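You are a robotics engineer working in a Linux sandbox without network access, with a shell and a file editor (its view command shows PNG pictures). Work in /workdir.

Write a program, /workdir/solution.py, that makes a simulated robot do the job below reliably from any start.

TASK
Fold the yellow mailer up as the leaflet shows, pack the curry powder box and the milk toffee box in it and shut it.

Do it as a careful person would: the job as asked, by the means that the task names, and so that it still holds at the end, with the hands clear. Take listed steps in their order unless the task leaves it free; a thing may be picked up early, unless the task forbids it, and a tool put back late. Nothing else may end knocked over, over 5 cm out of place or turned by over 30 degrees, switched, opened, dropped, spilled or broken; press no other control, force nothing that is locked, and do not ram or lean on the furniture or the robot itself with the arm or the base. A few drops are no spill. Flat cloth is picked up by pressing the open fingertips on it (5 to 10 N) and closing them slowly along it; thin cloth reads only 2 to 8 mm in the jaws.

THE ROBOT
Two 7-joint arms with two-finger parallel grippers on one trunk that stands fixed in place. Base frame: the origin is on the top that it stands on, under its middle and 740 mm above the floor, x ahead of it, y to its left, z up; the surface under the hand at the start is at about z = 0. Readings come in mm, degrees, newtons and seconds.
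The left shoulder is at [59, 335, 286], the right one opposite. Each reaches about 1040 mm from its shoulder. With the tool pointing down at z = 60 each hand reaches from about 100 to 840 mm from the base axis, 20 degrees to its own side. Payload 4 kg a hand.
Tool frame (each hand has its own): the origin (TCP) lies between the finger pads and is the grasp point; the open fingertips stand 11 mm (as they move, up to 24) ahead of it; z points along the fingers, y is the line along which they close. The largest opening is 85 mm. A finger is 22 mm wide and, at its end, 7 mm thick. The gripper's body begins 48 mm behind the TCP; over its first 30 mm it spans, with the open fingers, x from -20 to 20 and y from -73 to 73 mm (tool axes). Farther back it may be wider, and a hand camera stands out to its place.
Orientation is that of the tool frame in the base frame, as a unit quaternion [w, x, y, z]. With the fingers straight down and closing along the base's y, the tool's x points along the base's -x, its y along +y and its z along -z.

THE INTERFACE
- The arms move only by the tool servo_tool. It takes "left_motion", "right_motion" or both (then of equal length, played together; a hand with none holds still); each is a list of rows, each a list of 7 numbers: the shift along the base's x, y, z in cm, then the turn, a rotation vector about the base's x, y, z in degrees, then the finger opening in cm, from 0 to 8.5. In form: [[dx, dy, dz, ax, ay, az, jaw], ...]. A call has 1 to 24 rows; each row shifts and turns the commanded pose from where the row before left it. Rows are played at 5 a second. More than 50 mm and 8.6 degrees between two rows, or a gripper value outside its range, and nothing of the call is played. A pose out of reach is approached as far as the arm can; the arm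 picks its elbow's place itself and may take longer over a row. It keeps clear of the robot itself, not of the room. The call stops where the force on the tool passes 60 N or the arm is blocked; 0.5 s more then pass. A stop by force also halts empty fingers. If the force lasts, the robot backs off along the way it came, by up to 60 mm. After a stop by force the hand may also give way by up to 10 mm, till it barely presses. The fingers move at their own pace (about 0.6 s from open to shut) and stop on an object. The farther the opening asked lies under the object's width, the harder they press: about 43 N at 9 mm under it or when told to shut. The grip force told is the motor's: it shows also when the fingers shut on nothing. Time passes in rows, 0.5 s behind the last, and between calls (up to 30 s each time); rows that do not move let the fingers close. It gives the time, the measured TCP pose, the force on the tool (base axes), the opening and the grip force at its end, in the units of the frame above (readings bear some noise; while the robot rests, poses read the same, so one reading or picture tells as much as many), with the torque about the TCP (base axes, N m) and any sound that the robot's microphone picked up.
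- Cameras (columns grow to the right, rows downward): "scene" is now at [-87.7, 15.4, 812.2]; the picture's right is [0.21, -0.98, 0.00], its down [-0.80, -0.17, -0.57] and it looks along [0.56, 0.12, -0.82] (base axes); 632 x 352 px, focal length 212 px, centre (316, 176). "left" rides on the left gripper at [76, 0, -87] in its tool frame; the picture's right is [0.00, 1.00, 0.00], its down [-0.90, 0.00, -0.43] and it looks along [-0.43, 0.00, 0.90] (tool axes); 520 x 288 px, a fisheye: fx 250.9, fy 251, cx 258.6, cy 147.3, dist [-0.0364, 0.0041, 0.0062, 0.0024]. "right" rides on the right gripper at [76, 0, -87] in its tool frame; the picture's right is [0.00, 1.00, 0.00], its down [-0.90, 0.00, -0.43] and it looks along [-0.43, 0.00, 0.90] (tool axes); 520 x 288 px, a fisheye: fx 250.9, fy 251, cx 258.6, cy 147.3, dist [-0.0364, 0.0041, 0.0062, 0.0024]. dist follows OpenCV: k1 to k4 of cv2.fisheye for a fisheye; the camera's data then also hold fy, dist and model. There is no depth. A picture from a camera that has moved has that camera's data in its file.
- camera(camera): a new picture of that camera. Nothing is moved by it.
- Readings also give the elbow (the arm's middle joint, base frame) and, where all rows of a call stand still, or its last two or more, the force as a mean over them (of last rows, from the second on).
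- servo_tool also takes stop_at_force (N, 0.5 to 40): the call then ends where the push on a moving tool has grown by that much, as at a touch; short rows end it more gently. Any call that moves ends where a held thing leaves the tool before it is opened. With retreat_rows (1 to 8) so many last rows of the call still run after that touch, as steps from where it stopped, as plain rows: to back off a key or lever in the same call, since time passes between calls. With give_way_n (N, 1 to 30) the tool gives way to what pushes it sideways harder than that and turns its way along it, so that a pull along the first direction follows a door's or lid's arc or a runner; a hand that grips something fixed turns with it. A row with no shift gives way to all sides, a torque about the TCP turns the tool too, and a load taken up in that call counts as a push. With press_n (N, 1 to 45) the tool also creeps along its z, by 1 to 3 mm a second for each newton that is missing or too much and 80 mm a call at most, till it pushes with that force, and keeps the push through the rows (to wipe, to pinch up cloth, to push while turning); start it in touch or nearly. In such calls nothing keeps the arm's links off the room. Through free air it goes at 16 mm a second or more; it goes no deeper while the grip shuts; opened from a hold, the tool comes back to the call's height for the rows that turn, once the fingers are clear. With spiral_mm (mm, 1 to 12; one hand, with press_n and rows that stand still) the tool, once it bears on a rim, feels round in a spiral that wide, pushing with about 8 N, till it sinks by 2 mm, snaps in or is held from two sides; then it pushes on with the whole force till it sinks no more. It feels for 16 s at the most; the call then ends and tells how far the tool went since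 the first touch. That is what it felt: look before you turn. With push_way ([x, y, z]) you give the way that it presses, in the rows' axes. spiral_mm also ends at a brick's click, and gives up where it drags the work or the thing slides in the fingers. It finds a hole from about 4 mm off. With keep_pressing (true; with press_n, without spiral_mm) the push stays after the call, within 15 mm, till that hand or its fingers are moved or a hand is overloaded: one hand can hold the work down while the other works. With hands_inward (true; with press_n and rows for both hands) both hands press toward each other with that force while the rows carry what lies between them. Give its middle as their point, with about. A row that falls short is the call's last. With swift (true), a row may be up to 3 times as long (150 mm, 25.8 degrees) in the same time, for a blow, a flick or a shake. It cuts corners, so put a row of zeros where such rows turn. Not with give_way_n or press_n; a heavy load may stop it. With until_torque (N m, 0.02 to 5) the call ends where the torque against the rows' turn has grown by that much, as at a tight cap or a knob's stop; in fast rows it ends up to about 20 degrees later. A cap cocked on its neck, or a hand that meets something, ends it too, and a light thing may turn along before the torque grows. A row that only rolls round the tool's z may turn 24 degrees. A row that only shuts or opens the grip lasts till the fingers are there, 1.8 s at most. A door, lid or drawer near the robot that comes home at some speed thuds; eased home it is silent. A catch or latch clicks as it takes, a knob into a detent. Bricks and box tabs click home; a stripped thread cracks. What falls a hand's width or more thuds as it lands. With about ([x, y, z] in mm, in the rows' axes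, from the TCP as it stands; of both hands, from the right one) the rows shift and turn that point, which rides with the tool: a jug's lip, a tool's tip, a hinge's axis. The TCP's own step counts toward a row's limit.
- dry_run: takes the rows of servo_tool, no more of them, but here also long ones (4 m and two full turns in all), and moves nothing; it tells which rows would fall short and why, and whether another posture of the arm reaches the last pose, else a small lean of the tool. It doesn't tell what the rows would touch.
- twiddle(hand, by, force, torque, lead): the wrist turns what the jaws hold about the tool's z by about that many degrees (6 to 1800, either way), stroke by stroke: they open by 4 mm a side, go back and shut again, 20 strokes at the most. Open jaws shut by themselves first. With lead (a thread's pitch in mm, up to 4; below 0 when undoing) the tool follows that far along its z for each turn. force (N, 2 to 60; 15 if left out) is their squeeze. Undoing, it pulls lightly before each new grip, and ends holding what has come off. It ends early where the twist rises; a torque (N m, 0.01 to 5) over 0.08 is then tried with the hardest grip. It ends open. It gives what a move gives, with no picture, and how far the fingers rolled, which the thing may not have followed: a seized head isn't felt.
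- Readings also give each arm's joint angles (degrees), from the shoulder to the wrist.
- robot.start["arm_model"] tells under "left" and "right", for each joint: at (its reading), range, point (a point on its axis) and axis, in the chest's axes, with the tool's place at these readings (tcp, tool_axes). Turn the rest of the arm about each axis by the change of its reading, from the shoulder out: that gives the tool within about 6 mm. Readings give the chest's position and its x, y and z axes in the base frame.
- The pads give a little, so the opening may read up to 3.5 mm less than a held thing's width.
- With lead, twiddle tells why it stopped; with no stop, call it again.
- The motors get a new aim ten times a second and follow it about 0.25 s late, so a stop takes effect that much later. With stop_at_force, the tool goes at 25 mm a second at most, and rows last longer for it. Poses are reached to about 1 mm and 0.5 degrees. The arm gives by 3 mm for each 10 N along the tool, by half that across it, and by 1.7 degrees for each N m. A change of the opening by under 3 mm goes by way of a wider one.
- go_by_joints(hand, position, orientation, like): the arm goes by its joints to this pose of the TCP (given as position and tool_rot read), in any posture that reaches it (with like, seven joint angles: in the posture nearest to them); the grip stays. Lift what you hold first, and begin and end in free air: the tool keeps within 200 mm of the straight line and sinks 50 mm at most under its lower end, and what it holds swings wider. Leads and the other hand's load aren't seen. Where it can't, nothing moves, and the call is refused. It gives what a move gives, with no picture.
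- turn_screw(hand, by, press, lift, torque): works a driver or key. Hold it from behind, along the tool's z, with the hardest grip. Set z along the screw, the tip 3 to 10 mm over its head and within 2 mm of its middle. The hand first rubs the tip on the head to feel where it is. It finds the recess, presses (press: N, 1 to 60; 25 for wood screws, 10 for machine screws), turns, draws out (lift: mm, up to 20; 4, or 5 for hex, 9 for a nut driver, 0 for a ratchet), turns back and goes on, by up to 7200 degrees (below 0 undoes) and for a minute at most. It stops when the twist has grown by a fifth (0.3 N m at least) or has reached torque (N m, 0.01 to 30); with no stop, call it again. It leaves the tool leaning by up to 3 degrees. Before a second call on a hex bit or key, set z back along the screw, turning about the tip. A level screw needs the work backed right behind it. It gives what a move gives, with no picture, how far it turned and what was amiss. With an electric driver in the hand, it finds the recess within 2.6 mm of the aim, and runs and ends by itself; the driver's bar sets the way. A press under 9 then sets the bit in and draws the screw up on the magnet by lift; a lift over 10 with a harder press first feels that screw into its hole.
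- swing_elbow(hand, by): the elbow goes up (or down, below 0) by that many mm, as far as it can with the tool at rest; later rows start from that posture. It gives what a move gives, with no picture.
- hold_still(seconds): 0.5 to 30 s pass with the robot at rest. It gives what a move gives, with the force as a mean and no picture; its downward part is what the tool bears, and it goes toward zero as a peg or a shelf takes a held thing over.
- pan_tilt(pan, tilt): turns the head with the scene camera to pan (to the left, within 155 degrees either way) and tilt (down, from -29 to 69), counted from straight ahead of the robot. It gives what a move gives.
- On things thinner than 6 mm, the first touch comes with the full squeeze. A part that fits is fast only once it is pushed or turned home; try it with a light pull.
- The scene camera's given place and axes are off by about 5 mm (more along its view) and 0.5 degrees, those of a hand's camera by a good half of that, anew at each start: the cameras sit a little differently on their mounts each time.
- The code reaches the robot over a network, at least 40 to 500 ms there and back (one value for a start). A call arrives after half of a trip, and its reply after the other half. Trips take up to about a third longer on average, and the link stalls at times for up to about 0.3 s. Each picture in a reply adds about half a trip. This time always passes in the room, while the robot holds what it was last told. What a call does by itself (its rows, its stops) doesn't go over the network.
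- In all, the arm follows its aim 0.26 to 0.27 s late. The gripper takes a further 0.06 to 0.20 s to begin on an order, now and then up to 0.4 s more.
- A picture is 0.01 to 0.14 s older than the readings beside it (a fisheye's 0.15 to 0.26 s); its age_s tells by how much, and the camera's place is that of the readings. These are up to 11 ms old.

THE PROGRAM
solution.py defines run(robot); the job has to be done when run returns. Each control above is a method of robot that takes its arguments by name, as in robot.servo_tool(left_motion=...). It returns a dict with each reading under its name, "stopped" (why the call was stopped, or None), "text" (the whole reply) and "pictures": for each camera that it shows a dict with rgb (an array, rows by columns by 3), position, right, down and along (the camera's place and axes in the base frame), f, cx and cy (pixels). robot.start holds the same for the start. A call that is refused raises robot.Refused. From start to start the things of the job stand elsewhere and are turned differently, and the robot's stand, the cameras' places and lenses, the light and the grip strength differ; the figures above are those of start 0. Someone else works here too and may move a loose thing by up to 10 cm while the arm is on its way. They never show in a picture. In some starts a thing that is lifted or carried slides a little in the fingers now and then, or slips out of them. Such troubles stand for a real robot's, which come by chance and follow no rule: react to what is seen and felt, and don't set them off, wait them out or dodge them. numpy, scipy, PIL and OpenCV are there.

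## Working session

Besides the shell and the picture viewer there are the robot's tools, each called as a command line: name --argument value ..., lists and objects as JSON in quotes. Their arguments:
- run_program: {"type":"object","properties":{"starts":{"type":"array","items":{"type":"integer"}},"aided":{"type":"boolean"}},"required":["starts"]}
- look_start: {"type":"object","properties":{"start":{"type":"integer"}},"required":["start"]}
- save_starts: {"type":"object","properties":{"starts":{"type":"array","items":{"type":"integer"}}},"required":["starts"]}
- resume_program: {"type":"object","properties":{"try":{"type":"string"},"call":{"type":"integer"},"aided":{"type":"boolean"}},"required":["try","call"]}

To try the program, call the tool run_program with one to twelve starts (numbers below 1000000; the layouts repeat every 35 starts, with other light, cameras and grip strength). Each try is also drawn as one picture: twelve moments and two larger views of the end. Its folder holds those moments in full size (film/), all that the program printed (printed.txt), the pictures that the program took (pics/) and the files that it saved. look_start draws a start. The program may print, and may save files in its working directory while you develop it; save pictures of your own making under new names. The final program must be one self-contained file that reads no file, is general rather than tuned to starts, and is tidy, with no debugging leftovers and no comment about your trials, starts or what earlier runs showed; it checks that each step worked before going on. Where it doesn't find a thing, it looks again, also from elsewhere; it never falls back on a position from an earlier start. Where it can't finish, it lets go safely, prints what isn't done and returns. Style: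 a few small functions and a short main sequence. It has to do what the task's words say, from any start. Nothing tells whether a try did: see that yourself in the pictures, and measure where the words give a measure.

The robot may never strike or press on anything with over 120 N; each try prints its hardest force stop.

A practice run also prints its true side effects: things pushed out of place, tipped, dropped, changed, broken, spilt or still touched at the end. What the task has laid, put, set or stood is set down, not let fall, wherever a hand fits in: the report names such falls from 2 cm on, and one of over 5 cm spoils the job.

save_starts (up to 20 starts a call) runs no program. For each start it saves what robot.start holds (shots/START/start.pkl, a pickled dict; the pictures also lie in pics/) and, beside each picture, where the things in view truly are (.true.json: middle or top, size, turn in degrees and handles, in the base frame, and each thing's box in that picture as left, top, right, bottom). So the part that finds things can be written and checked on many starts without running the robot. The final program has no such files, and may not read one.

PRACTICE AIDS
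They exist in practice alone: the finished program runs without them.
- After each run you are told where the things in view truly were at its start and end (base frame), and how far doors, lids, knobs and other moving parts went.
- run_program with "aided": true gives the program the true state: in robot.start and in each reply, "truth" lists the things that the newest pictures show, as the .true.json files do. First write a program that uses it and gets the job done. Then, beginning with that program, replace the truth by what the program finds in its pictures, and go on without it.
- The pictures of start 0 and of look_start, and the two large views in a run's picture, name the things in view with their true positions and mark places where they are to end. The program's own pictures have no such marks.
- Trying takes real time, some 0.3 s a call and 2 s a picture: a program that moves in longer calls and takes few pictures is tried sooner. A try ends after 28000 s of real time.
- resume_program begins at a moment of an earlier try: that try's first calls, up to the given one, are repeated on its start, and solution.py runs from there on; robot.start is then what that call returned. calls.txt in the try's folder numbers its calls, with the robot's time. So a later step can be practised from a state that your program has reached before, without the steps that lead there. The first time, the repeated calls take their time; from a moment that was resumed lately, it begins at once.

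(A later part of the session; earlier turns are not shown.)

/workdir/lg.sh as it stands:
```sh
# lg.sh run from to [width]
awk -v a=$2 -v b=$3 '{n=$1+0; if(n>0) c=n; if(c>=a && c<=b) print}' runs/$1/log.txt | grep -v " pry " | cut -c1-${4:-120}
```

```bash
cd /workdir && grep -n -B14 -A3 "ear jammed" runs/086_start31/log.txt | cut -c1-150 | head -70; diff src_083/p6_steps.py src/p6_steps.py | head -120
```

```text
118-332 slide L[-0 -52 84] f[-1 0 0] j50.2 | m[2 -2 -0 0]
119-342 LOOK [450 415 -285] F=90 B=83 L=12 fe+=-41 be+=-12 fe-=-42 be-=-12 | v2 s0.94 1s e(0.3,-0.9,0.0)
120-342 AT fold ear [450 415 -285] ('front ear', 1) left [-30 0 225] [0 -25 270] t=747 cpu=21
121-351 hold_down R[-34 -9 14] f[0 1 1] |
122-352 touch R[-35 -9 8] f[-0 0 1] |
123-353 grip R[-32 -9 7] f[-4 0 14] | m[3 -1 0 0]
124-354 grip R[-30 -10 7] f[-11 3 28] | m[6 -3 0 0]
125-359 LOOK [452 420 -285] F=90 B=83 L=12 fe+=-41 be+=-11 fe-=-42 be-=-12 | v1 s0.91 0s e(1.5,-1.5,-0.0)
126-364 push_ear L[114 -35 19] f[1 -1 0] | fe+=49 F=93 m[2 1 2 0]
127-365 push_ear L[110 -38 29] f[2 -2 -2] | fe+=53
128-366 push_ear L[110 -35 29] f[0 -1 0] | fe+=42 m[1 5 5 0]
129-367 push_ear L[107 -36 38] f[2 -1 0] |
130-368 push_ear L[109 -31 40] f[3 -4 -2] | m[2 8 7 0]
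131-369 push_ear L[107 -32 49] f[6 -2 -1] |
132:folding an ear: the ear jammed
133-370 let_go L[106 -31 54] f[4 -2 -2] |
134-371 let_go L[103 -30 86] f[1 0 1] | fe+=18
135-372 let_go R[-31 -5 7] f[-2 4 23] |
--
140-396 slide L[-1 -50 84] f[0 -0 0] j50.1 | m[-0 0 0 0]
141-406 LOOK [403 459 -278] F=89 B=82 L=11 fe+=18 be+=-12 fe-=-42 be-=-12 | v2 s0.91 1s e(0.1,-1.2,0.1)
142-406 AT fold ear [403 459 -278] ('front ear', 1) left [-30 0 225] [0 -25 270] t=891 cpu=19
143-415 hold_down R[-34 -9 13] f[-1 0 1] |
144-416 touch R[-34 -9 8] f[0 0 0] |
145-417 grip R[-32 -10 7] f[-6 2 16] | m[3 -2 0 0]
146-418 grip R[-28 -12 7] f[-10 4 28] | m[6 -3 0 0]
147-423 LOOK [406 465 -278] F=89 B=82 L=11 fe+=18 be+=-13 fe-=-41 be-=-12 | v1 s0.92 0s e(0.1,-0.7,-0.1)
148-428 push_ear L[114 -35 19] f[1 1 0] | fe+=48 F=93
149-429 push_ear L[109 -38 27] f[2 -0 -2] | fe+=58
150-430 push_ear L[109 -33 29] f[1 -1 1] | fe+=50 m[0 4 4 0]
151-431 push_ear L[107 -35 37] f[4 -2 -3] |
152-432 push_ear L[107 -32 38] f[3 -3 -2] |
153-433 push_ear L[106 -34 47] f[7 -2 -3] |
154:folding an ear: the ear jammed
155-434 let_go L[104 -34 54] f[4 -2 -2] |
156-435 let_go L[102 -32 86] f[0 -0 0] | fe+=21
157-436 let_go R[-32 -6 7] f[-4 4 23] |
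--
162-460 slide L[-1 -51 83] f[-0 0 0] j50.0 | m[-2 -0 0 0]
163-470 LOOK [359 421 -273] F=90 B=81 L=11 fe+=21 be+=-12 fe-=-42 be-=-12 | v2 s0.90 2s e(0.0,-1.3,0.3)
164-470 AT fold ear [359 421 -273] ('front ear', 1) left [-30 0 225] [0 -25 270] t=1039 cpu=41
165-479 hold_down R[-35 -9 13] f[-1 -0 1] |
166-480 touch R[-36 -9 8] f[1 0 0] |
167-481 grip R[-34 -9 7] f[-5 2 14] | m[2 -1 0 0]
168-482 grip R[-32 -10 7] f[-11 5 30] | m[4 -2 0 0]
169-487 LOOK [361 425 -273] F=90 B=81 L=11 fe+=21 be+=-12 fe-=-42 be-=-12 | v1 s0.83 0s e(0.8,-1.1,0.1)
170-492 push_ear L[114 -35 20] f[1 -1 0] | fe+=52 F=93
171-493 push_ear L[109 -37 28] f[3 -0 -0] | fe+=59
172-494 push_ear L[110 -34 29] f[1 -1 1] | fe+=54 m[1 3 3 0]
173-495 push_ear L[107 -36 36] f[5 -2 -2] | fe+=60
174-496 push_ear L[108 -30 36] f[2 0 -0] | fe+=56 m[0 7 5 0]
175-497 push_ear L[107 -32 44] f[7 -2 -2] | fe+=54
176:folding an ear: the ear jammed
177-498 let_go L[106 -32 51] f[6 -2 -2] |
178-499 let_go L[105 -31 86] f[0 -0 0] | fe+=25
179-500 let_go R[-34 -6 7] f[-1 3 20] |
25c25
<     return stroke(s, [at(x, y, 3)], ANY_WAY, (30, 30), avoid=standing, presses=True)
---
>     return stroke(s, [at(x, y, 3)], ANY_WAY, (30, 30), 75, avoid=standing, presses=True)
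30,31c30,32
<     hand.travel(hold[0] + 14 * UP)
<     if not hand.touch(30):
---
>     hand.travel(hold[0] + 10 * UP)
>     hand.move(hold[1] + 10 * UP, step=20)
>     if not hand.touch(26):
80c81
<     hold = stroke(s, [at(-10, 22, 3, 0, 10)], ANY_WAY, (30, 30), avoid=wall, presses=True)
---
>     hold = stroke(s, [at(-10, 22, 3, 0, 10)], ANY_WAY, (30, 30), 20, avoid=wall, presses=True)
156a158,168
> def push_ear(hand, s, path):
>     """Push an ear round; where its corner catches on the floor, lift it over with the finger's friction."""
>     for _ in range(3):
>         if not hand.move(*path, step=10, stop_at_force=9) or s * hand.pose()[0] < 68:
>             return
>         hand.shift(vec(-4 * s, -2, 9))
>         path = path[s * path[:, 0] < s * hand.pose()[0]]
>         path[:, 2] = min(45, hand.pose()[2])
>     raise Trouble('the ear jammed')
> 
> 
160c172
<     hand.move(*push[1:], step=10)
---
>     push_ear(hand, ear[1], push[1:])
337,341d348
< def backed(pose, by):
<     """The pose drawn back along the fingers."""
<     return pose - np.r_[by * tool_axes(pose)[2], 0, 0, 0, 0]
< 
< 
350,351c357,359
< SHUTTING = vec((7, 95, 58, 8), (14, 103, 58, 20), (20, 110, 57, 30), (26, 116, 55, 36), (32, 119, 52, 38), (39, 119, 46, 38),
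<                (50, 113, 36, 39), (65, 97, 24, 40), (78, 80, 14, 42))
---
> SHUTTING = vec((7, 95, 58, 8), (14, 103, 58, 20), (20, 111, 57, 30), (26, 119, 55, 36), (32, 124, 52, 38),
>                (39, 124, 46, 38), (50, 118, 36, 39), (65, 100, 24, 40), (78, 80, 14, 42))
> GIVES_WAY = at(0, 3, 0)  # the box does so under the fingers
359c367
<     path += [over_ridge(90, *key) for key in SHUTTING[::-1] if key[0] < rise - 3]
---
>     path += [over_ridge(90, *key) + GIVES_WAY for key in SHUTTING[::-1] if key[0] < rise - 3]
362c370,383
<     return [Scene(stop, [close, press_stroke(s, 65)])], swept(folds)
---
>     nudge = stroke(s, [at(x, -16, 90, 0, -15) for x in (35, -35)], ANY_WAY, (10, 5), avoid=card_balls(folds))
>     return [Scene(stop, [close, press_stroke(s, 65)] + [nudge] * bool(rise > 72))], swept(folds)
> 
> 
> def nudge_goods(hand, above):
>     """Drag each good to the back of the box under a fingertip, so that the tuck flap finds room."""
>     hand.travel(above[0])
>     for pose in above:
>         hand.move(pose, pose - 60 * UP, step=20)
>         hand.touch(16)
>         hand.press(4, rows=2)
>         hand.move(hand.target() + at(0, 16, 0), step=3, press_n=4, push_way=DOWN)
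>         hand.shift(10 * Z)
>         hand.move(pose, step=20)
365c386
< def shut_lid(job, s, hand, stop, close, press):
---
> def shut_lid(job, s, hand, stop, close, press, nudge=None):
369a391,392
>     if nudge is not None:
>         nudge_goods(hand, nudge)
```

```bash
cd /workdir && for s in 0 4 22 15 19 23 2 3 11 25; do echo "=== $s"; grep -E "push_ear|AT fold ear|jammed" runs/086_start$s/log.txt | cut -c1-100 | awk '/AT fold/{printf "\n%s %s %s %s %s %s %s %s %s: ",$8,$9,$10,$11,$12,$13,$14,$15,$16; next} {sub(/^[0-9]+ push_ear /,""); printf "%s ; ",$0}' | cut -c1-420; echo; done
```

```text
=== 0

('front ear', 1) left [-30 0 225] [0 -25: L[110 -33 20] f[1 -0 1] | fe+=53 F=93 m[-1 1 1 0] ; L[106 -35 30] f[3 -2 -2] | fe+=60 ; L[106 -30 31] f[1 -0 0] | m[-2 5 3 0] ; L[103 -30 39] f[4 0 -1] | fe+=70 ; L[102 -29 40] f[3 -0 1] | fe+=75 F=89 m[-4 8 5 0] ; L[101 -31 46] f[8 1 -3] | fe+=86 ; folding an ear: the ear jammed ; 
('front ear', 1) left [-30 0 270] [5 -25: L[60 -38 36] f[-0 1 -0] | fe+=166 F=80 ; 
('back ear', 1) left [-20 0 225] [31 -6: L[57 47 25] f[0 -0 0] | be+=170 B=64 ; 
('back ear', -1) right [20 10 0] [-36 -6: R[-58 48 26] f[-0 -1 1] | be-=171 B=61 ; 
('front ear', -1) left [10 10 0] [-5 -25: L[-59 -36 37] f[-0 1 0] | fe-=158 F=75 ; 

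=== 4

('front ear', 1) left [-30 0 270] [5 -25: L[107 -27 21] f[2 0 -0] | fe+=69 F=93 m[2 5 1 0] ; L[103 -29 29] f[2 -1 0] | fe+=79 F=89 ; L[100 -25 30] f[1 1 1] | fe+=89 ; L[97 -27 37] f[3 -1 -2] | fe+=104 F=86 ; L[62 -35 36] f[3 3 0] | fe+=172 F=80 ; 
('back ear', 1) left [-30 0 225] [31 -11: L[58 48 26] f[-0 -1 0] | be+=167 B=67 ; 
('front ear', -1) right [20 0 0] [0 -25: R[-113 -37 18] f[-1 -1 1] | fe-=43 ; R[-109 -40 28] f[-3 -1 1] | fe-=45 ; R[-60 -37 27] f[0 1 1] | fe-=169 F=75 ; 
('back ear', -1) left [20 0 0] [-31 -6: L[-56 47 26] f[0 -0 0] | be-=172 B=62 ; shutting the lid: the lid jammed ; 

=== 22

('front ear', 1) left [-30 0 225] [0 -25: L[113 -33 19] f[1 -1 -1] | fe+=46 F=94 m[0 3 1 0] ; L[110 -36 29] f[2 -2 0] | ; L[110 -30 29] f[1 -1 -0] | m[-0 6 4 0] ; L[109 -31 37] f[6 -3 -4] | ; L[109 -28 40] f[2 -2 -2] | m[-0 8 5 0] ; L[108 -28 47] f[6 -4 -4] | ; folding an ear: the ear jammed ; 
('front ear', 1) left [-30 0 225] [0 -25: L[112 -31 21] f[1 -0 -1] | fe+=55 F=93 ; L[108 -33 30] f[1 -1 -2] | fe+=61 ; L[102 -27 32] f[2 1 1] | fe+=83 F=90 m[-1 5 3 0] ; L[101 -28 40] f[8 -0 -4] | fe+=89 ; L[100 -24 40] f[4 -0 0] | ; L[96 -26 47] f[4 -0 0] | fe+=109 F=88 ; folding an ear: the ear jammed ; 
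('back ear', 1) left [-20 0 225] [31 -6: L[56 47 26] f[1 0 0] | be+=169 B=65 ; 
('front ear', 1) left [-30 0 45] [0 -25: L[111 -32 21] f[0 1 -0] | F=92 m[-0 2 1 0] ; L[107 -35 30] f[1 0 0] | fe+=61 ; L[101 -25 30] f[1 0 0] | fe+=86 ; L[97 -26 38] f[4 1 -1] | fe+=106 F=88 ; L[60 -37 38] f[1 2 -0] | fe+=172 F=80 ; 
('front ear', -1) right [20 10 0] [0 -25: R[-115 -36 17] f[-1 -0 -0] | fe-=47 F=93 ; R[-111 -39 27] f[-2 -2 -1] | fe-=50 ; R[-101 -24 28] f[-1 2 1] | fe-=86 ; R[-98 -28 35] f[-3 0 -2] | fe-=92 F=87 ; R[-61 -39 35] f[-0 1 0] | fe-=163 F=74 ; 
('back ear', -1) right [20 0 0] [-36 -6: R[-57 48 26] f[-0 -0 0] | be-=167 B=61 ; 

=== 15

('front ear', -1) right [30 0 -45] [0 -25: R[-115 -35 20] f[-1 -0 0] | fe-=45 F=93 m[1 -1 -1 0] ; R[-110 -39 28] f[-1 -1 0] | fe-=47 ; R[-109 -39 28] f[-0 -1 0] | fe-=44 ; R[-106 -42 37] f[0 -1 -0] | ; R[-105 -42 37] f[1 -2 -1] | fe-=37 m[1 1 -3 0] ; R[-102 -44 46] f[-2 -1 -1] | fe-=34 ; folding an ear: the ear jammed ; 
('front ear', -1) right [30 0 -45] [0 -25: R[-114 -36 18] f[-1 -1 0] | fe-=47 F=93 ; R[-109 -38 27] f[-3 -1 -2] | fe-=52 ; R[-108 -34 27] f[-1 -1 1] | fe-=43 m[2 3 -4 0] ; R[-107 -35 36] f[-2 -1 -2] | ; R[-108 -27 36] f[-1 -2 -0] | fe-=38 m[3 7 -7 0] ; R[-105 -29 45] f[-1 -1 -1] | ; folding an ear: the ear jammed ; 
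('back ear', 1) left [-20 0 225] [31 -6: L[58 48 26] f[1 -0 1] | be+=169 B=62 ; 
('front ear', 1) left [-20 10 180] [0 -25: L[113 -36 18] f[2 0 0] | fe+=46 F=93 ; L[109 -39 27] f[2 -1 -2] | ; L[111 -31 28] f[1 -1 1] | fe+=40 m[-1 6 4 0] ; L[106 -34 37] f[1 -0 0] | fe+=43 ; L[108 -31 37] f[1 -2 -1] | fe+=40 ; L[105 -33 45] f[6 -3 -1] | ; folding an ear: the ear jammed ; 
('front ear', -1) right [20 10 0] [0 -25: R[-114 -35 19] f[-1 -1 1] | fe-=45 F=93 m[1 1 -1 0] ; R[-110 -39 28] f[-1 -1 0] | ; R[-109 -37 28] f[-0 -1 0] | fe-=41 m[1 3 -3 0] ; R[-105 -39 36] f[-0 -1 -0] | ; R[-105 -34 37] f[-1 -1 -1] | fe-=32 m[2 7 -6 0] ; R[-102 -37 44] f[-1 -1 1] | fe-=23 F=96 ; folding an ear: the ear jammed ; 
('front ear', 1) left [-20 10 180] [0 -25: L[111 -33 19] f[1 -1 1] | fe+=52 F=93 m[-2 0 0 0] ; L[108 -36 27] f[2 -0 -1] | fe+=56 ; L[99 -27 27] f[2 0 1] | fe+=85 F=91 m[-3 3 2 0] ; L[98 -29 36] f[6 -0 -4] | fe+=90 F=88 ; L[97 -25 36] f[2 -0 1] | F=92 ; L[93 -25 44] f[4 1 -1] | fe+=108 F=89 ; folding an ear: the ear jammed ; 

=== 19

('front ear', 1) left [-30 0 225] [0 -25: L[112 -33 20] f[1 -0 -1] | fe+=49 F=93 m[-0 4 1 0] ; L[108 -36 30] f[1 -1 -2] | fe+=52 ; L[109 -29 30] f[1 -1 1] | fe+=47 m[-1 8 4 0] ; L[107 -31 38] f[6 -2 -3] | ; L[108 -28 38] f[2 -2 -1] | fe+=42 m[-1 10 5 0] ; L[105 -30 46] f[5 -1 -1] | ; folding an ear: the ear jammed ; 
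('front ear', 1) left [-30 0 270] [5 -25: L[60 -37 37] f[0 1 0] | fe+=167 F=80 ; 
('back ear', 1) left [-20 0 225] [31 -6: L[56 47 25] f[1 -1 -1] | be+=170 B=65 ; 
('front ear', -1) right [20 0 0] [0 -25: R[-114 -36 18] f[-1 -1 1] | fe-=45 ; R[-110 -39 27] f[-2 -1 -0] | fe-=49 ; R[-59 -37 28] f[-0 0 2] | fe-=171 F=75 ; 
('back ear', -1) right [20 0 0] [-31 -6: R[-58 48 25] f[-0 -1 -0] | be-=169 B=64 ; 

=== 23

('front ear', 1) left [-20 0 180] [0 -25: L[114 -36 19] f[2 -1 1] | fe+=49 ; L[109 -38 28] f[2 -2 -2] | fe+=55 ; L[59 -36 27] f[-1 0 -0] | fe+=167 F=77 ; 
('back ear', -1) right [20 0 -45] [-31 -6: R[-58 47 26] f[0 -0 0] | be-=168 B=64 ; 
('front ear', -1) left [20 0 -45] [-5 -25: L[-60 -38 35] f[-0 0 -1] | fe-=162 ; 
('back ear', 1) left [-20 0 180] [31 -6: L[56 48 25] f[0 -0 0] | be+=172 B=63 ; 

=== 2

('front ear', 1) left [-30 0 225] [0 -25: L[112 -32 19] f[1 -1 -1] | fe+=51 F=93 m[-0 3 2 0] ; L[110 -34 29] f[2 -0 0] | ; L[110 -30 28] f[0 -2 0] | fe+=47 m[-1 7 4 0] ; L[109 -31 37] f[3 -2 -1] | ; L[110 -27 38] f[2 -4 -2] | ; L[108 -29 45] f[7 -3 -4] | ; folding an ear: the ear jammed ; 
('front ear', 1) left [-30 0 225] [0 -25: L[112 -33 20] f[1 0 0] | fe+=52 F=93 ; L[109 -35 28] f[2 -0 -0] | fe+=56 ; L[108 -29 29] f[1 -1 0] | fe+=62 m[0 5 3 0] ; L[105 -29 37] f[3 -0 -1] | fe+=74 ; L[104 -28 38] f[3 1 0] | F=90 m[-1 6 4 0] ; L[102 -30 45] f[5 -0 -4] | fe+=87 F=88 ; folding an ear: the ear jammed ; 
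('front ear', 1) left [-30 0 270] [5 -25: L[60 -37 37] f[0 0 -0] | fe+=166 F=80 ; 
('back ear', 1) left [-20 0 225] [31 -6: L[57 48 25] f[-0 -1 -0] | be+=170 B=65 ; 
('front ear', -1) right [10 10 0] [-5 -25: R[-111 -30 18] f[-1 -1 -0] | fe-=59 F=93 ; R[-108 -32 26] f[-2 -0 -1] | fe-=64 ; R[-59 -37 27] f[-0 1 1] | fe-=168 F=76 ; 
('back ear', -1) right [20 0 0] [-31 -6: R[-102 34 25] f[-1 0 -0] | be-=78 B=83 ; R[-102 35 25] f[0 -0 -1] | ; R[-102 35 25] f[-1 1 -0] | ; R[-102 35 25] f[-1 -0 -0] | ; R[-102 35 25] f[-1 0 -1] | ; R[-102 35 25] f[-1 0 -1] | ; R[-102 35 25] f[-0 0 1] | ; R[-102 35 25] f[-1 0 -0] | ; R[-102 35 25] f[-1 0 -0] | ; R[-102 35 25] f[-1 -0 -1] | ; R[-102 35 25] f[-1 -0 -1] | ; R[-102 35 25] f[-1 0 -1] | ; R[-102 35 25] f[-
('back ear', -1) right [10 0 -45] [-41 -6: R[-57 48 25] f[-0 -1 1] | be-=171 B=64 ; shutting the lid: the lid jammed ; shutting the lid: the lid jammed ; shutting the lid: the lid jammed ; 

=== 3

('front ear', 1) left [-30 0 225] [0 -25: L[114 -35 18] f[1 -1 0] | fe+=44 F=93 m[2 3 2 0] ; L[110 -37 27] f[2 -1 0] | fe+=46 ; L[111 -31 27] f[1 -0 1] | fe+=42 m[1 7 4 0] ; L[109 -32 35] f[6 -4 -2] | fe+=44 ; L[109 -29 37] f[1 -2 -2] | ; L[107 -31 46] f[5 -3 -2] | ; folding an ear: the ear jammed ; 
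('front ear', 1) left [-30 0 225] [0 -25: L[114 -34 20] f[1 -0 0] | fe+=47 F=93 m[2 3 2 0] ; L[111 -37 30] f[3 -3 -0] | ; L[111 -32 31] f[4 -2 -0] | m[1 6 4 0] ; L[109 -33 39] f[5 -3 -3] | ; L[110 -29 40] f[3 -3 -1] | m[1 8 6 0] ; L[107 -31 48] f[7 -2 -3] | ; folding an ear: the ear jammed ; 
('back ear', 1) left [-20 0 225] [31 -6: L[57 48 25] f[1 -1 0] | be+=172 B=64 ; 
('front ear', 1) left [-30 0 45] [0 -25: L[112 -35 20] f[1 -1 -1] | fe+=51 F=93 m[2 2 2 0] ; L[110 -37 29] f[4 -1 -2] | fe+=53 ; L[111 -30 31] f[2 -2 0] | m[1 6 4 0] ; L[109 -33 39] f[4 -1 -1] | ; L[109 -31 40] f[3 -2 -2] | fe+=48 B=67 ; L[107 -32 49] f[6 -2 -2] | ; folding an ear: the ear jammed ; 
('front ear', 1) left [-20 10 180] [0 -25: L[113 -34 21] f[2 -1 0] | fe+=54 F=93 ; L[109 -37 30] f[1 -1 0] | fe+=57 ; L[110 -33 31] f[2 -1 0] | fe+=54 m[-0 3 3 0] ; L[107 -35 39] f[3 -1 -1] | fe+=58 ; L[108 -32 39] f[2 -1 -1] | fe+=55 m[-0 5 4 0] ; L[107 -33 47] f[6 -1 -2] | ; folding an ear: the ear jammed ; 
('front ear', 1) left [-20 10 180] [0 -25: L[113 -36 20] f[1 -1 1] | fe+=52 F=93 ; L[108 -38 28] f[2 -1 1] | fe+=60 ; L[109 -35 29] f[1 -1 -0] | fe+=55 m[0 3 3 0] ; L[107 -36 37] f[4 -1 -2] | ; L[108 -32 37] f[2 -3 -1] | fe+=51 m[0 5 5 0] ; L[107 -34 45] f[7 -1 -3] | ; folding an ear: the ear jammed ; 

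=== 11

('front ear', 1) left [-30 0 270] [5 -25: L[99 -22 26] f[2 -0 0] | fe+=93 m[2 3 1 0] ; L[96 -25 34] f[1 0 -1] | fe+=106 F=85 ; L[60 -37 35] f[0 1 0] | fe+=172 F=80 ; 
('back ear', 1) left [-20 0 225] [31 -6: L[57 48 26] f[-0 -0 2] | be+=170 B=64 ; 
('front ear', -1) right [20 10 0] [0 -25: R[-113 -36 18] f[-1 -2 0] | fe-=48 F=93 ; R[-110 -39 28] f[-2 -1 -2] | ; R[-99 -25 28] f[-2 1 0] | fe-=85 m[3 -0 -0 0] ; R[-96 -29 36] f[-3 1 -2] | fe-=92 F=86 ; R[-60 -38 35] f[-1 1 -0] | fe-=161 F=75 ; 
('back ear', -1) right [20 0 0] [-31 -6: R[-57 46 25] f[-1 -0 -0] | be-=168 B=65 ; 

=== 25

('front ear', 1) left [-30 0 270] [5 -25: L[110 -30 20] f[1 0 0] | fe+=65 F=92 m[2 0 1 0] ; L[106 -32 29] f[2 -1 -0] | fe+=75 F=89 ; L[98 -22 29] f[1 -0 1] | fe+=97 F=86 ; L[94 -25 37] f[1 1 1] | fe+=108 F=82 ; L[59 -38 39] f[0 1 -1] | fe+=170 ; 
('back ear', 1) left [-30 0 225] [31 -11: L[57 48 26] f[-1 -0 -0] | be+=171 B=64 ; 
('back ear', -1) right [20 0 0] [-31 -6: R[-56 48 26] f[-1 -1 1] | be-=171 ; 
('front ear', -1) right [10 10 0] [-5 -25: R[-60 -37 37] f[-1 1 0] | fe-=159 F=75 ; 
```

```bash
cd /workdir && for s in 12 10 5 7 13 24 18 32 8 0 4 22; do echo "=== $s"; grep -E "fold_ear|AT fold ear|jammed|LOOK" runs/084_start$s/log.txt | grep -A4 "AT fold ear.*front" | grep -v "^--" | cut -c1-100 | awk '/AT fold/{printf "\n%s %s %s %s %s %s %s %s %s: ",$8,$9,$10,$11,$12,$13,$14,$15,$16; next} /LOOK/{printf "%s ",$6; next} {sub(/^[0-9]+ fold_ear /,""); printf "%s ; ",$0}' | cut -c1-260; echo; done
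```

```text
=== 12

('front ear', 1) left [-30 0 270] [0 -25: F=81 L[61 -36 37] f[1 1 1] | fe+=156 m[-5 -0 -1 0] ; L[60 -17 35] f[0 -0 -0] | fe+=134 ; L[70 -18 90] f[-0 1 -0] | fe+=82 ; 
('front ear', -1) right [10 10 0] [-5 -25: F=90 F=90 R[-61 -38 36] f[0 1 1] | fe-=159 F=74 B=67 m[4 0 -0 0] ; R[-60 -18 36] f[-1 0 -0] | fe-=133 ; 

=== 10

('front ear', 1) left [-30 0 270] [5 -25: F=90 L[59 -37 37] f[-1 1 1] | fe+=172 F=80 ; L[59 -17 36] f[0 1 0] | fe+=144 ; L[69 -18 91] f[0 0 -0] | fe+=89 ; 
('front ear', -1) right [10 10 0] [-5 -25: F=90 F=90 R[-61 -37 36] f[-0 -0 0] | fe-=160 F=74 ; R[-60 -18 37] f[-0 1 -0] | fe-=136 ; 

=== 5

('front ear', 1) left [-30 0 225] [0 -25: F=90 L[61 -37 36] f[0 0 1] | fe+=159 F=81 m[-4 -1 -0 0] ; L[62 -18 36] f[1 1 0] | fe+=134 ; L[72 -17 89] f[-0 0 -0] | fe+=81 ; 
('front ear', -1) right [10 10 0] [-5 -25: F=89 F=90 R[-60 -36 36] f[-0 1 0] | fe-=160 F=76 ; R[-60 -18 36] f[-1 1 0] | fe-=137 ; 

=== 7

('front ear', 1) left [-30 0 270] [0 -25: F=83 L[84 -42 43] f[34 -7 0] | fe+=96 F=93 B=84 o-=6 m[-9 1 -3 5] ; L[80 -23 42] f[28 -9 -3] | m[-18 14 2 5] ; L[70 -16 58] f[2 -1 4] | fe+=58 F=90 o-=0 m[-17 7 -1 0] ; 
('front ear', 1) left [-30 0 270] [5 -25: F=88 L[59 -38 37] f[0 0 0] | fe+=172 F=81 ; L[57 -18 36] f[1 1 0] | fe+=145 ; L[67 -18 91] f[-0 1 0] | fe+=89 ; 
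('front ear', -1) right [10 10 0] [-5 -25: F=90 F=90 R[-60 -37 36] f[-0 0 1] | fe-=161 F=74 m[2 0 -1 0] ; R[-60 -19 37] f[-1 1 0] | fe-=136 ; 
('front ear', -1) right [20 0 0] [0 -25: F=88 R[-62 -34 36] f[-2 3 1] | fe-=172 t+=91 F=84 m[6 3 -2 0] ; R[-60 -18 37] f[0 0 2] | fe-=145 ; R[-70 -19 90] f[1 1 0] | fe-=91 ; 

=== 13

('front ear', 1) left [-20 0 180] [0 -25: F=87 L[60 -37 36] f[0 0 -0] | fe+=166 F=71 m[-4 4 3 0] ; L[60 -17 35] f[-0 1 0] | fe+=138 ; L[70 -17 90] f[0 1 -0] | F=74 fe+=85 ; 
('front ear', -1) left [10 10 0] [-5 -25: F=73 L[-60 -37 36] f[-1 1 1] | fe-=161 ; L[-59 -17 36] f[-0 0 0] | fe-=136 ; L[-69 -17 92] f[1 -0 1] | fe-=83 ; 

=== 24

('front ear', 1) left [-30 0 225] [0 -25: F=89 L[81 -36 33] f[30 -3 -0] | fe+=78 F=93 o+=-6 o-=3 m[-22 2 4 2] ; L[76 -19 33] f[22 -5 -4] | m[-29 10 10 2] ; L[68 -17 92] f[-0 0 1] | fe+=42 o-=0 o+=0 m[-26 9 10 0] ; 
('front ear', -1) left [10 10 0] [-5 -25: F=89 L[-60 -36 35] f[-1 -0 -1] | fe-=159 F=76 ; L[-61 -16 36] f[-1 -0 0] | fe-=134 ; L[-70 -19 90] f[-0 0 0] | fe-=83 ; 
('front ear', 1) left [-20 0 180] [0 -25: F=89 L[61 -37 37] f[1 2 0] | fe+=166 F=72 m[-2 3 3 0] ; L[61 -16 37] f[0 0 1] | fe+=138 ; L[71 -16 93] f[0 0 -1] | F=75 fe+=86 ; 

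=== 18

('front ear', -1) left [30 0 -90] [-5 -25: F=88 L[-60 -37 37] f[-0 1 -1] | fe-=164 F=81 ; L[-59 -18 36] f[0 -0 0] | fe-=138 ; L[-70 -17 92] f[-0 0 0] | fe-=84 ; 
('front ear', 1) left [-20 0 180] [0 -25: F=85 L[60 -37 36] f[1 1 0] | fe+=158 F=75 m[-5 -0 1 0] ; L[60 -16 35] f[1 1 0] | fe+=132 ; L[70 -17 91] f[-0 -0 -0] | fe+=81 ; 

=== 32

('front ear', -1) right [10 10 0] [-5 -25: F=88 R[-60 -37 35] f[0 1 -0] | fe-=168 F=80 m[0 1 -0 0] ; R[-60 -17 35] f[0 1 0] | fe-=140 ; R[-69 -17 90] f[1 -0 0] | fe-=86 ; 
('front ear', 1) left [-20 0 180] [0 -25: F=89 L[86 -39 33] f[31 -7 3] | fe+=90 F=93 o-=4 m[-14 -2 1 3] ; L[80 -17 32] f[30 -3 0] | m[-25 8 9 2] ; L[70 -16 92] f[0 -0 0] | F=84 fe+=59 o-=0 m[-26 3 5 0] ; 
('front ear', 1) right [-20 10 180] [0 -25: F=91 R[59 -37 36] f[1 1 -0] | fe+=158 be-=88 F=75 m[-5 0 -0 0] ; R[59 -16 36] f[0 1 0] | fe+=132 ; R[70 -17 91] f[0 -0 0] | fe+=81 ; 

=== 8

('front ear', -1) left [30 0 -45] [0 -25: F=89 L[-93 -37 41] f[-31 -3 2] | fe-=89 F=93 o+=5 m[5 -0 -1 4] ; L[-90 -17 40] f[-32 -6 3] | m[11 10 -8 4] ; L[-67 -17 72] f[1 -1 0] | fe-=58 B=86 o+=0 m[10 3 -3 0] ; 
('front ear', -1) left [30 0 -90] [-5 -25: F=89 L[-60 -36 36] f[-0 1 1] | fe-=163 F=81 ; L[-60 -16 36] f[-1 -0 0] | fe-=138 ; L[-69 -17 91] f[0 -0 -0] | fe-=84 ; 
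('front ear', 1) right [-10 10 180] [5 -25: F=89 F=89 R[60 -38 36] f[1 1 0] | fe+=164 F=74 B=67 ; R[61 -19 36] f[0 1 0] | fe+=137 ; 
('front ear', -1) left [20 0 0] [0 -25: F=86 L[-60 -37 35] f[-1 1 0] | fe-=172 ; L[-60 -17 36] f[-0 0 0] | fe-=142 ; L[-71 -17 91] f[-0 -0 -0] | fe-=89 ; 

=== 0

('front ear', 1) left [-30 0 270] [0 -25: F=92 L[61 -36 37] f[1 0 1] | fe+=132 F=82 m[-14 1 -7 0] ; L[58 -17 36] f[1 0 0] | fe+=121 ; L[69 -16 89] f[0 0 1] | fe+=69 ; 
('front ear', -1) left [10 10 0] [-5 -25: F=89 L[-59 -35 36] f[-1 1 0] | fe-=160 F=77 ; L[-59 -16 36] f[-1 0 -1] | fe-=137 ; L[-67 -14 89] f[1 -0 0] | fe-=82 ; 
('front ear', 1) left [-20 0 180] [0 -25: F=89 L[60 -36 36] f[2 3 -0] | fe+=172 ; L[59 -18 35] f[-1 1 1] | fe+=145 ; L[70 -15 89] f[-0 -0 -1] | fe+=89 ; 

=== 4

('front ear', 1) left [-30 0 270] [5 -25: F=90 L[86 -38 42] f[35 -4 -2] | fe+=96 F=93 o-=6 m[-4 -2 -4 5] ; L[84 -23 41] f[30 -8 -3] | m[-9 7 -0 5] ; L[68 -15 64] f[1 -0 3] | F=87 fe+=58 o-=0 L=11 m[-8 6 -0 0] ; 
('front ear', 1) left [-30 0 225] [0 -25: F=89 L[60 -36 36] f[1 1 0] | fe+=170 F=81 B=81 ; L[60 -17 36] f[0 0 -0] | fe+=142 ; L[72 -17 91] f[0 1 -0] | fe+=88 ; 
('front ear', -1) right [10 10 0] [-5 -25: F=90 F=90 R[-61 -36 36] f[-1 -0 1] | fe-=161 F=76 ; R[-61 -18 35] f[-0 0 -0] | fe-=137 ; 

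=== 22

('front ear', 1) left [-30 0 225] [0 -25: F=90 L[77 -27 38] f[0 0 -0] | fe+=131 F=80 m[-2 1 0 0] ; F=81 
('back ear', 1) left [-20 0 225] [31 -6: 
('front ear', -1) right [10 10 0] [-5 -25: F=90 F=90 R[-61 -36 37] f[-1 0 -1] | fe-=154 F=75 m[6 1 0 0] ; R[-60 -18 37] f[0 1 1] | fe-=131 ; 
```

```bash
cd /workdir && echo "=== 23"; ./lg.sh 086_start23 560 700 170; echo "=== 33"; ./lg.sh 086_start33 0 300 150 | grep -v refused
```

```text
=== 23
563 LOOK [225 107 46] F=87 B=64 L=8 fe+=88 be+=89 o+=38 i+=20 fe-=84 be-=87 | v2 s0.89 1s e(-0.8,-0.6,-0.5)
563 AT lock side [225 107 46] 1 left [0 -3 270] [25 -6 270] [0 -20 270] [0 -3 270] t=1213 cpu=0
571 stand_wall R[-85 16 21] f[0 -0 -1] j2.9 | be-=90
572 stand_wall R[-84 11 8] f[-2 -2 9] j3.4 | B=84 L=6 m[1 2 1 0]
573 grip R[-84 11 4] f[-3 -4 16] j3.1 | B=89 L=-4
574 travel L[397 212 302][9 1 -40] | L=-6
578 LOOK [225 111 47] F=87 B=88 L=6 fe+=87 be+=89 o+=37 i+=20 fe-=84 be-=87 | v1 s0.71 0s e(-1.2,-0.8,-0.0) !L=-6
583 roll_side L[163 -3 74] f[-0 1 -0] j55.4 | o+=58
584 roll_side L[80 -4 35] f[-2 -0 0] j28.6 | t+=10 i+=140 o+=90 fe+=90
585 roll_side L[83 25 28] f[-5 -1 2] j17.4 | i+=130 t+=37 m[2 3 1 0]
586 grip L[86 25 28] f[2 -3 -1] j9.9 | i+=123 t+=56
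587 grip L[86 26 28] f[2 0 0] j10.9 | i+=126 t+=51
588 touch L[84 26 26] f[0 -0 -0] j13.6 | i+=124
589 touch L[84 25 21] f[-1 -1 -2] j13.3 |
590 grip L[85 24 14] f[1 2 23] j13.3 | i+=108 t+=69
591 grip L[87 24 14] f[4 3 28] j9.4 | i+=111
592 grip L[86 24 11] f[2 2 25] j11.2 | i+=87 t+=93
>> heard: click
593 roll_side L[86 25 12] f[0 1 16] j11.2 |
595 roll_side L[85 -15 77] f[0 -0 -1] j23.5 |
596 grip R[-87 12 1] f[-2 1 12] j29.8 | be-=86 t+=91
597 let_go R[-88 11 2] f[-0 1 1] j28.5 |
598 let_go R[-88 10 84] f[0 1 -0] j26.9 | L=-0
612 LOOK [226 116 48] F=87 B=88 fe+=90 be+=90 o+=90 t+=82 i+=97 fe-=83 be-=87 | v2 s0.81 7s e(-1.2,-0.8,0.2)
619 GOOD milk [200 360 76] M [163 183] moved 0 e(0.1,-0.5)
623 pick_up R[163 183 12] f[0 -0 1] |
625 pick_up R[163 183 12] f[-1 1 -0] j36.3 |
626 touch R[163 183 1] f[-1 -1 0] j36.3 |
628 pick_up R[163 183 63] f[-1 1 0] |
632 GOOD milk [151 282 76] M [72 167] moved 92 e(0.0,0.0)
635 travel R[71 165 87][-3 -11 44] | m[269 -112 13 121]
>> heard: thud
636 GOOD milk [151 282 76] M [72 167] moved 0 e(0.0,0.0)
639 pick_up R[71 165 17] f[0 0 -0] |
641 pick_up R[72 167 18] f[-1 0 -1] j49.2 |
642 put_aside R[155 124 294] f[-0 -1 0] j49.2 |
643 put_aside R[-11 -11 266] f[0 0 -1] j49.2 |
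644 put_aside R[-229 -133 225] f[1 1 -1] j49.2 |
645 put_aside R[-198 -223 34] f[0 -0 -1] j49.2 |
646 touch R[-197 -222 9] f[-0 0 0] j49.2 |
648 release R[-198 -222 56] f[-0 0 0] j55.7 |
657 pinch_front L[0 -51 30] f[0 1 0] |
raising a side: the fingers missed the front wall
658 let_go L[1 -52 36] f[1 -1 0] |
659 let_go L[1 -51 85] f[-1 0 -0] |
Not finished: the mailer was not recognised
END cpu 307
=== 33
2 park L[455 383 381] f[-0 -0 -1] | m[164 2 114 0]
8 look_round |
10 look_round |
12 look_round |
16 travel L[629 -260 380][-0 0 -39] | m[3 3 0 0]
29 LOOK [165 2 114] | v3 s0.92 7s e(-0.0,0.8,0.2)
SURVEY [165 2 114] [172 348 18] [190 -333 80] [173 344 18] [192 -334 81]
34 touch L[-89 166 3] f[-1 1 2] j62.3 |
36 drag L[-109 138 3] f[3 3 10] j64.3 | m[20 12 16 0]
37 slide L[-98 157 18] f[0 -0 0] j62.1 | m[-5 4 1 0]
43 LOOK [146 17 129] | v1 s0.87 3s e(-0.6,1.3,0.6)
48 touch L[-11 18 3] f[-0 1 1] j70.3 |
50 drag L[42 -25 3] f[-3 2 11] j73.0 | m[35 -24 -1 0]
51 slide L[10 1 18] f[0 -0 0] j70.5 | m[-0 4 -1 0]
57 LOOK [143 61 128] | v1 s0.87 2s e(-0.4,1.1,0.0)
62 touch L[-89 169 3] f[-0 -0 1] j62.3 |
64 drag L[-110 125 3] f[1 4 11] j64.8 | m[22 2 17 0]
65 slide L[-99 155 18] f[0 0 2] j62.4 | m[-6 2 1 0]
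71 LOOK [128 78 145] | v1 s0.86 3s e(-0.3,1.1,0.2)
82 touch R[-22 18 3] f[0 1 0] j70.4 |
84 drag R[94 -27 -1] f[-3 1 8] j76.9 | m[80 -31 1 0]
85 slide R[23 0 15] f[2 -1 4] j73.2 | m[7 -4 2 0]
99 LOOK [82 150 146] | v3 s0.90 8s e(0.3,0.5,0.1)
99 AT fold wall [82 150 146] -1 right [20 20 45] [0 0 -90] [-20 -20 180] t=263 cpu=47
112 hold_down L[10 21 12] f[0 -0 -0] |
113 touch L[9 23 8] f[1 0 1] |
folding the front wall: the right hand fell short: there is no free way
128 let_go L[10 23 8] f[1 2 12] |
129 let_go L[8 23 81] f[1 0 0] |
143 LOOK [82 150 146] | v1 s0.88 5s e(0.3,0.8,0.1)
143 AT fold wall [82 150 146] -1 right [20 20 45] [0 0 -90] [-20 -20 180] t=379 cpu=13
155 hold_down L[11 22 14] f[0 0 -0] |
156 touch L[10 22 8] f[1 1 1] |
folding the front wall: the right hand fell short: there is no free way
166 let_go L[10 22 8] f[-1 2 13] |
167 let_go L[10 24 83] f[-1 -1 1] |
182 LOOK [82 151 146] | v1 s0.86 7s e(0.0,1.0,0.1)
182 AT fold wall [82 151 146] -1 right [20 20 45] [0 0 -90] [-20 -20 180] t=492 cpu=19
195 hold_down L[10 22 14] f[-0 -1 0] |
196 touch L[10 22 8] f[1 1 1] |
204 LOOK [81 151 146] | v1 s0.79 0s e(0.2,-0.2,0.0)
208 touch R[-25 -131 0] f[-0 -0 0] |
228 fold_front R[-25 0 11] f[0 1 1] | m[-1 7 -4 0]
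229 fold_front R[-25 0 11] f[-0 -1 0] |
230 fold_front R[-25 -29 67] f[1 -0 -1] |
231 let_go L[10 24 8] f[1 4 11] |
232 let_go L[8 24 82] f[-1 0 0] | m[-1 5 -4 0]
233 let_go R[-25 -29 74] f[0 0 0] |
234 let_go R[-25 -29 94] f[0 0 -0] |
253 LOOK [79 146 142] F=13 fe+=18 | v2 s0.89 6s e(0.5,-0.1,0.0) !fe+=-1
END cpu 143
```

```bash
cd /workdir && sed -n '612,640p' runs/086_start23/calls.txt | cut -c1-260; ls runs/086_start23/ | tr '\n' ' '
```

```text
612 1312.8 s camera
613 1329.3 s go_by_joints
614 1334.0 s go_by_joints
615 1335.6 s go_by_joints
616 1338.7 s go_by_joints
617 1341.8 s go_by_joints
618 1345.0 s go_by_joints
619 1345.0 s camera
620 1348.6 s go_by_joints
621 1349.9 s go_by_joints
622 1351.2 s go_by_joints
623 1353.0 s servo_tool
624 1355.2 s servo_tool
625 1356.0 s servo_tool
626 1357.2 s servo_tool
627 1358.8 s servo_tool
628 1359.8 s servo_tool
629 1362.2 s go_by_joints
630 1363.1 s go_by_joints
631 1364.1 s go_by_joints
632 1364.2 s camera
633 1367.6 s go_by_joints
634 1369.4 s go_by_joints
635 1373.5 s go_by_joints
636 1373.5 s camera
637 1377.6 s go_by_joints
638 1378.4 s go_by_joints
639 1380.2 s servo_tool
640 1382.2 s servo_tool
calls.txt film.png good032.pkl good417.pkl good619.pkl good632.pkl good636.pkl log.txt look0028.pkl look0061.pkl look0107.pkl look0132.pkl look0147.pkl look0206.pkl look0227.pkl look0240.pkl look0267.pkl look0290.pkl look0308.pkl look0333.pkl look0346.pkl look0369.pkl look0382.pkl look0409.pkl look0461.pkl look0477.pkl look0500.pkl look0517.pkl look0563.pkl look0578.pkl look0612.pkl look0684.pkl printed.txt solution.py state028.pkl state044.pkl state107.pkl state132.pkl state206.pkl state227.pkl state267.pkl state290.pkl state333.pkl state369.pkl state409.pkl state461.pkl state500.pkl state563.pkl state612.pkl 
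```

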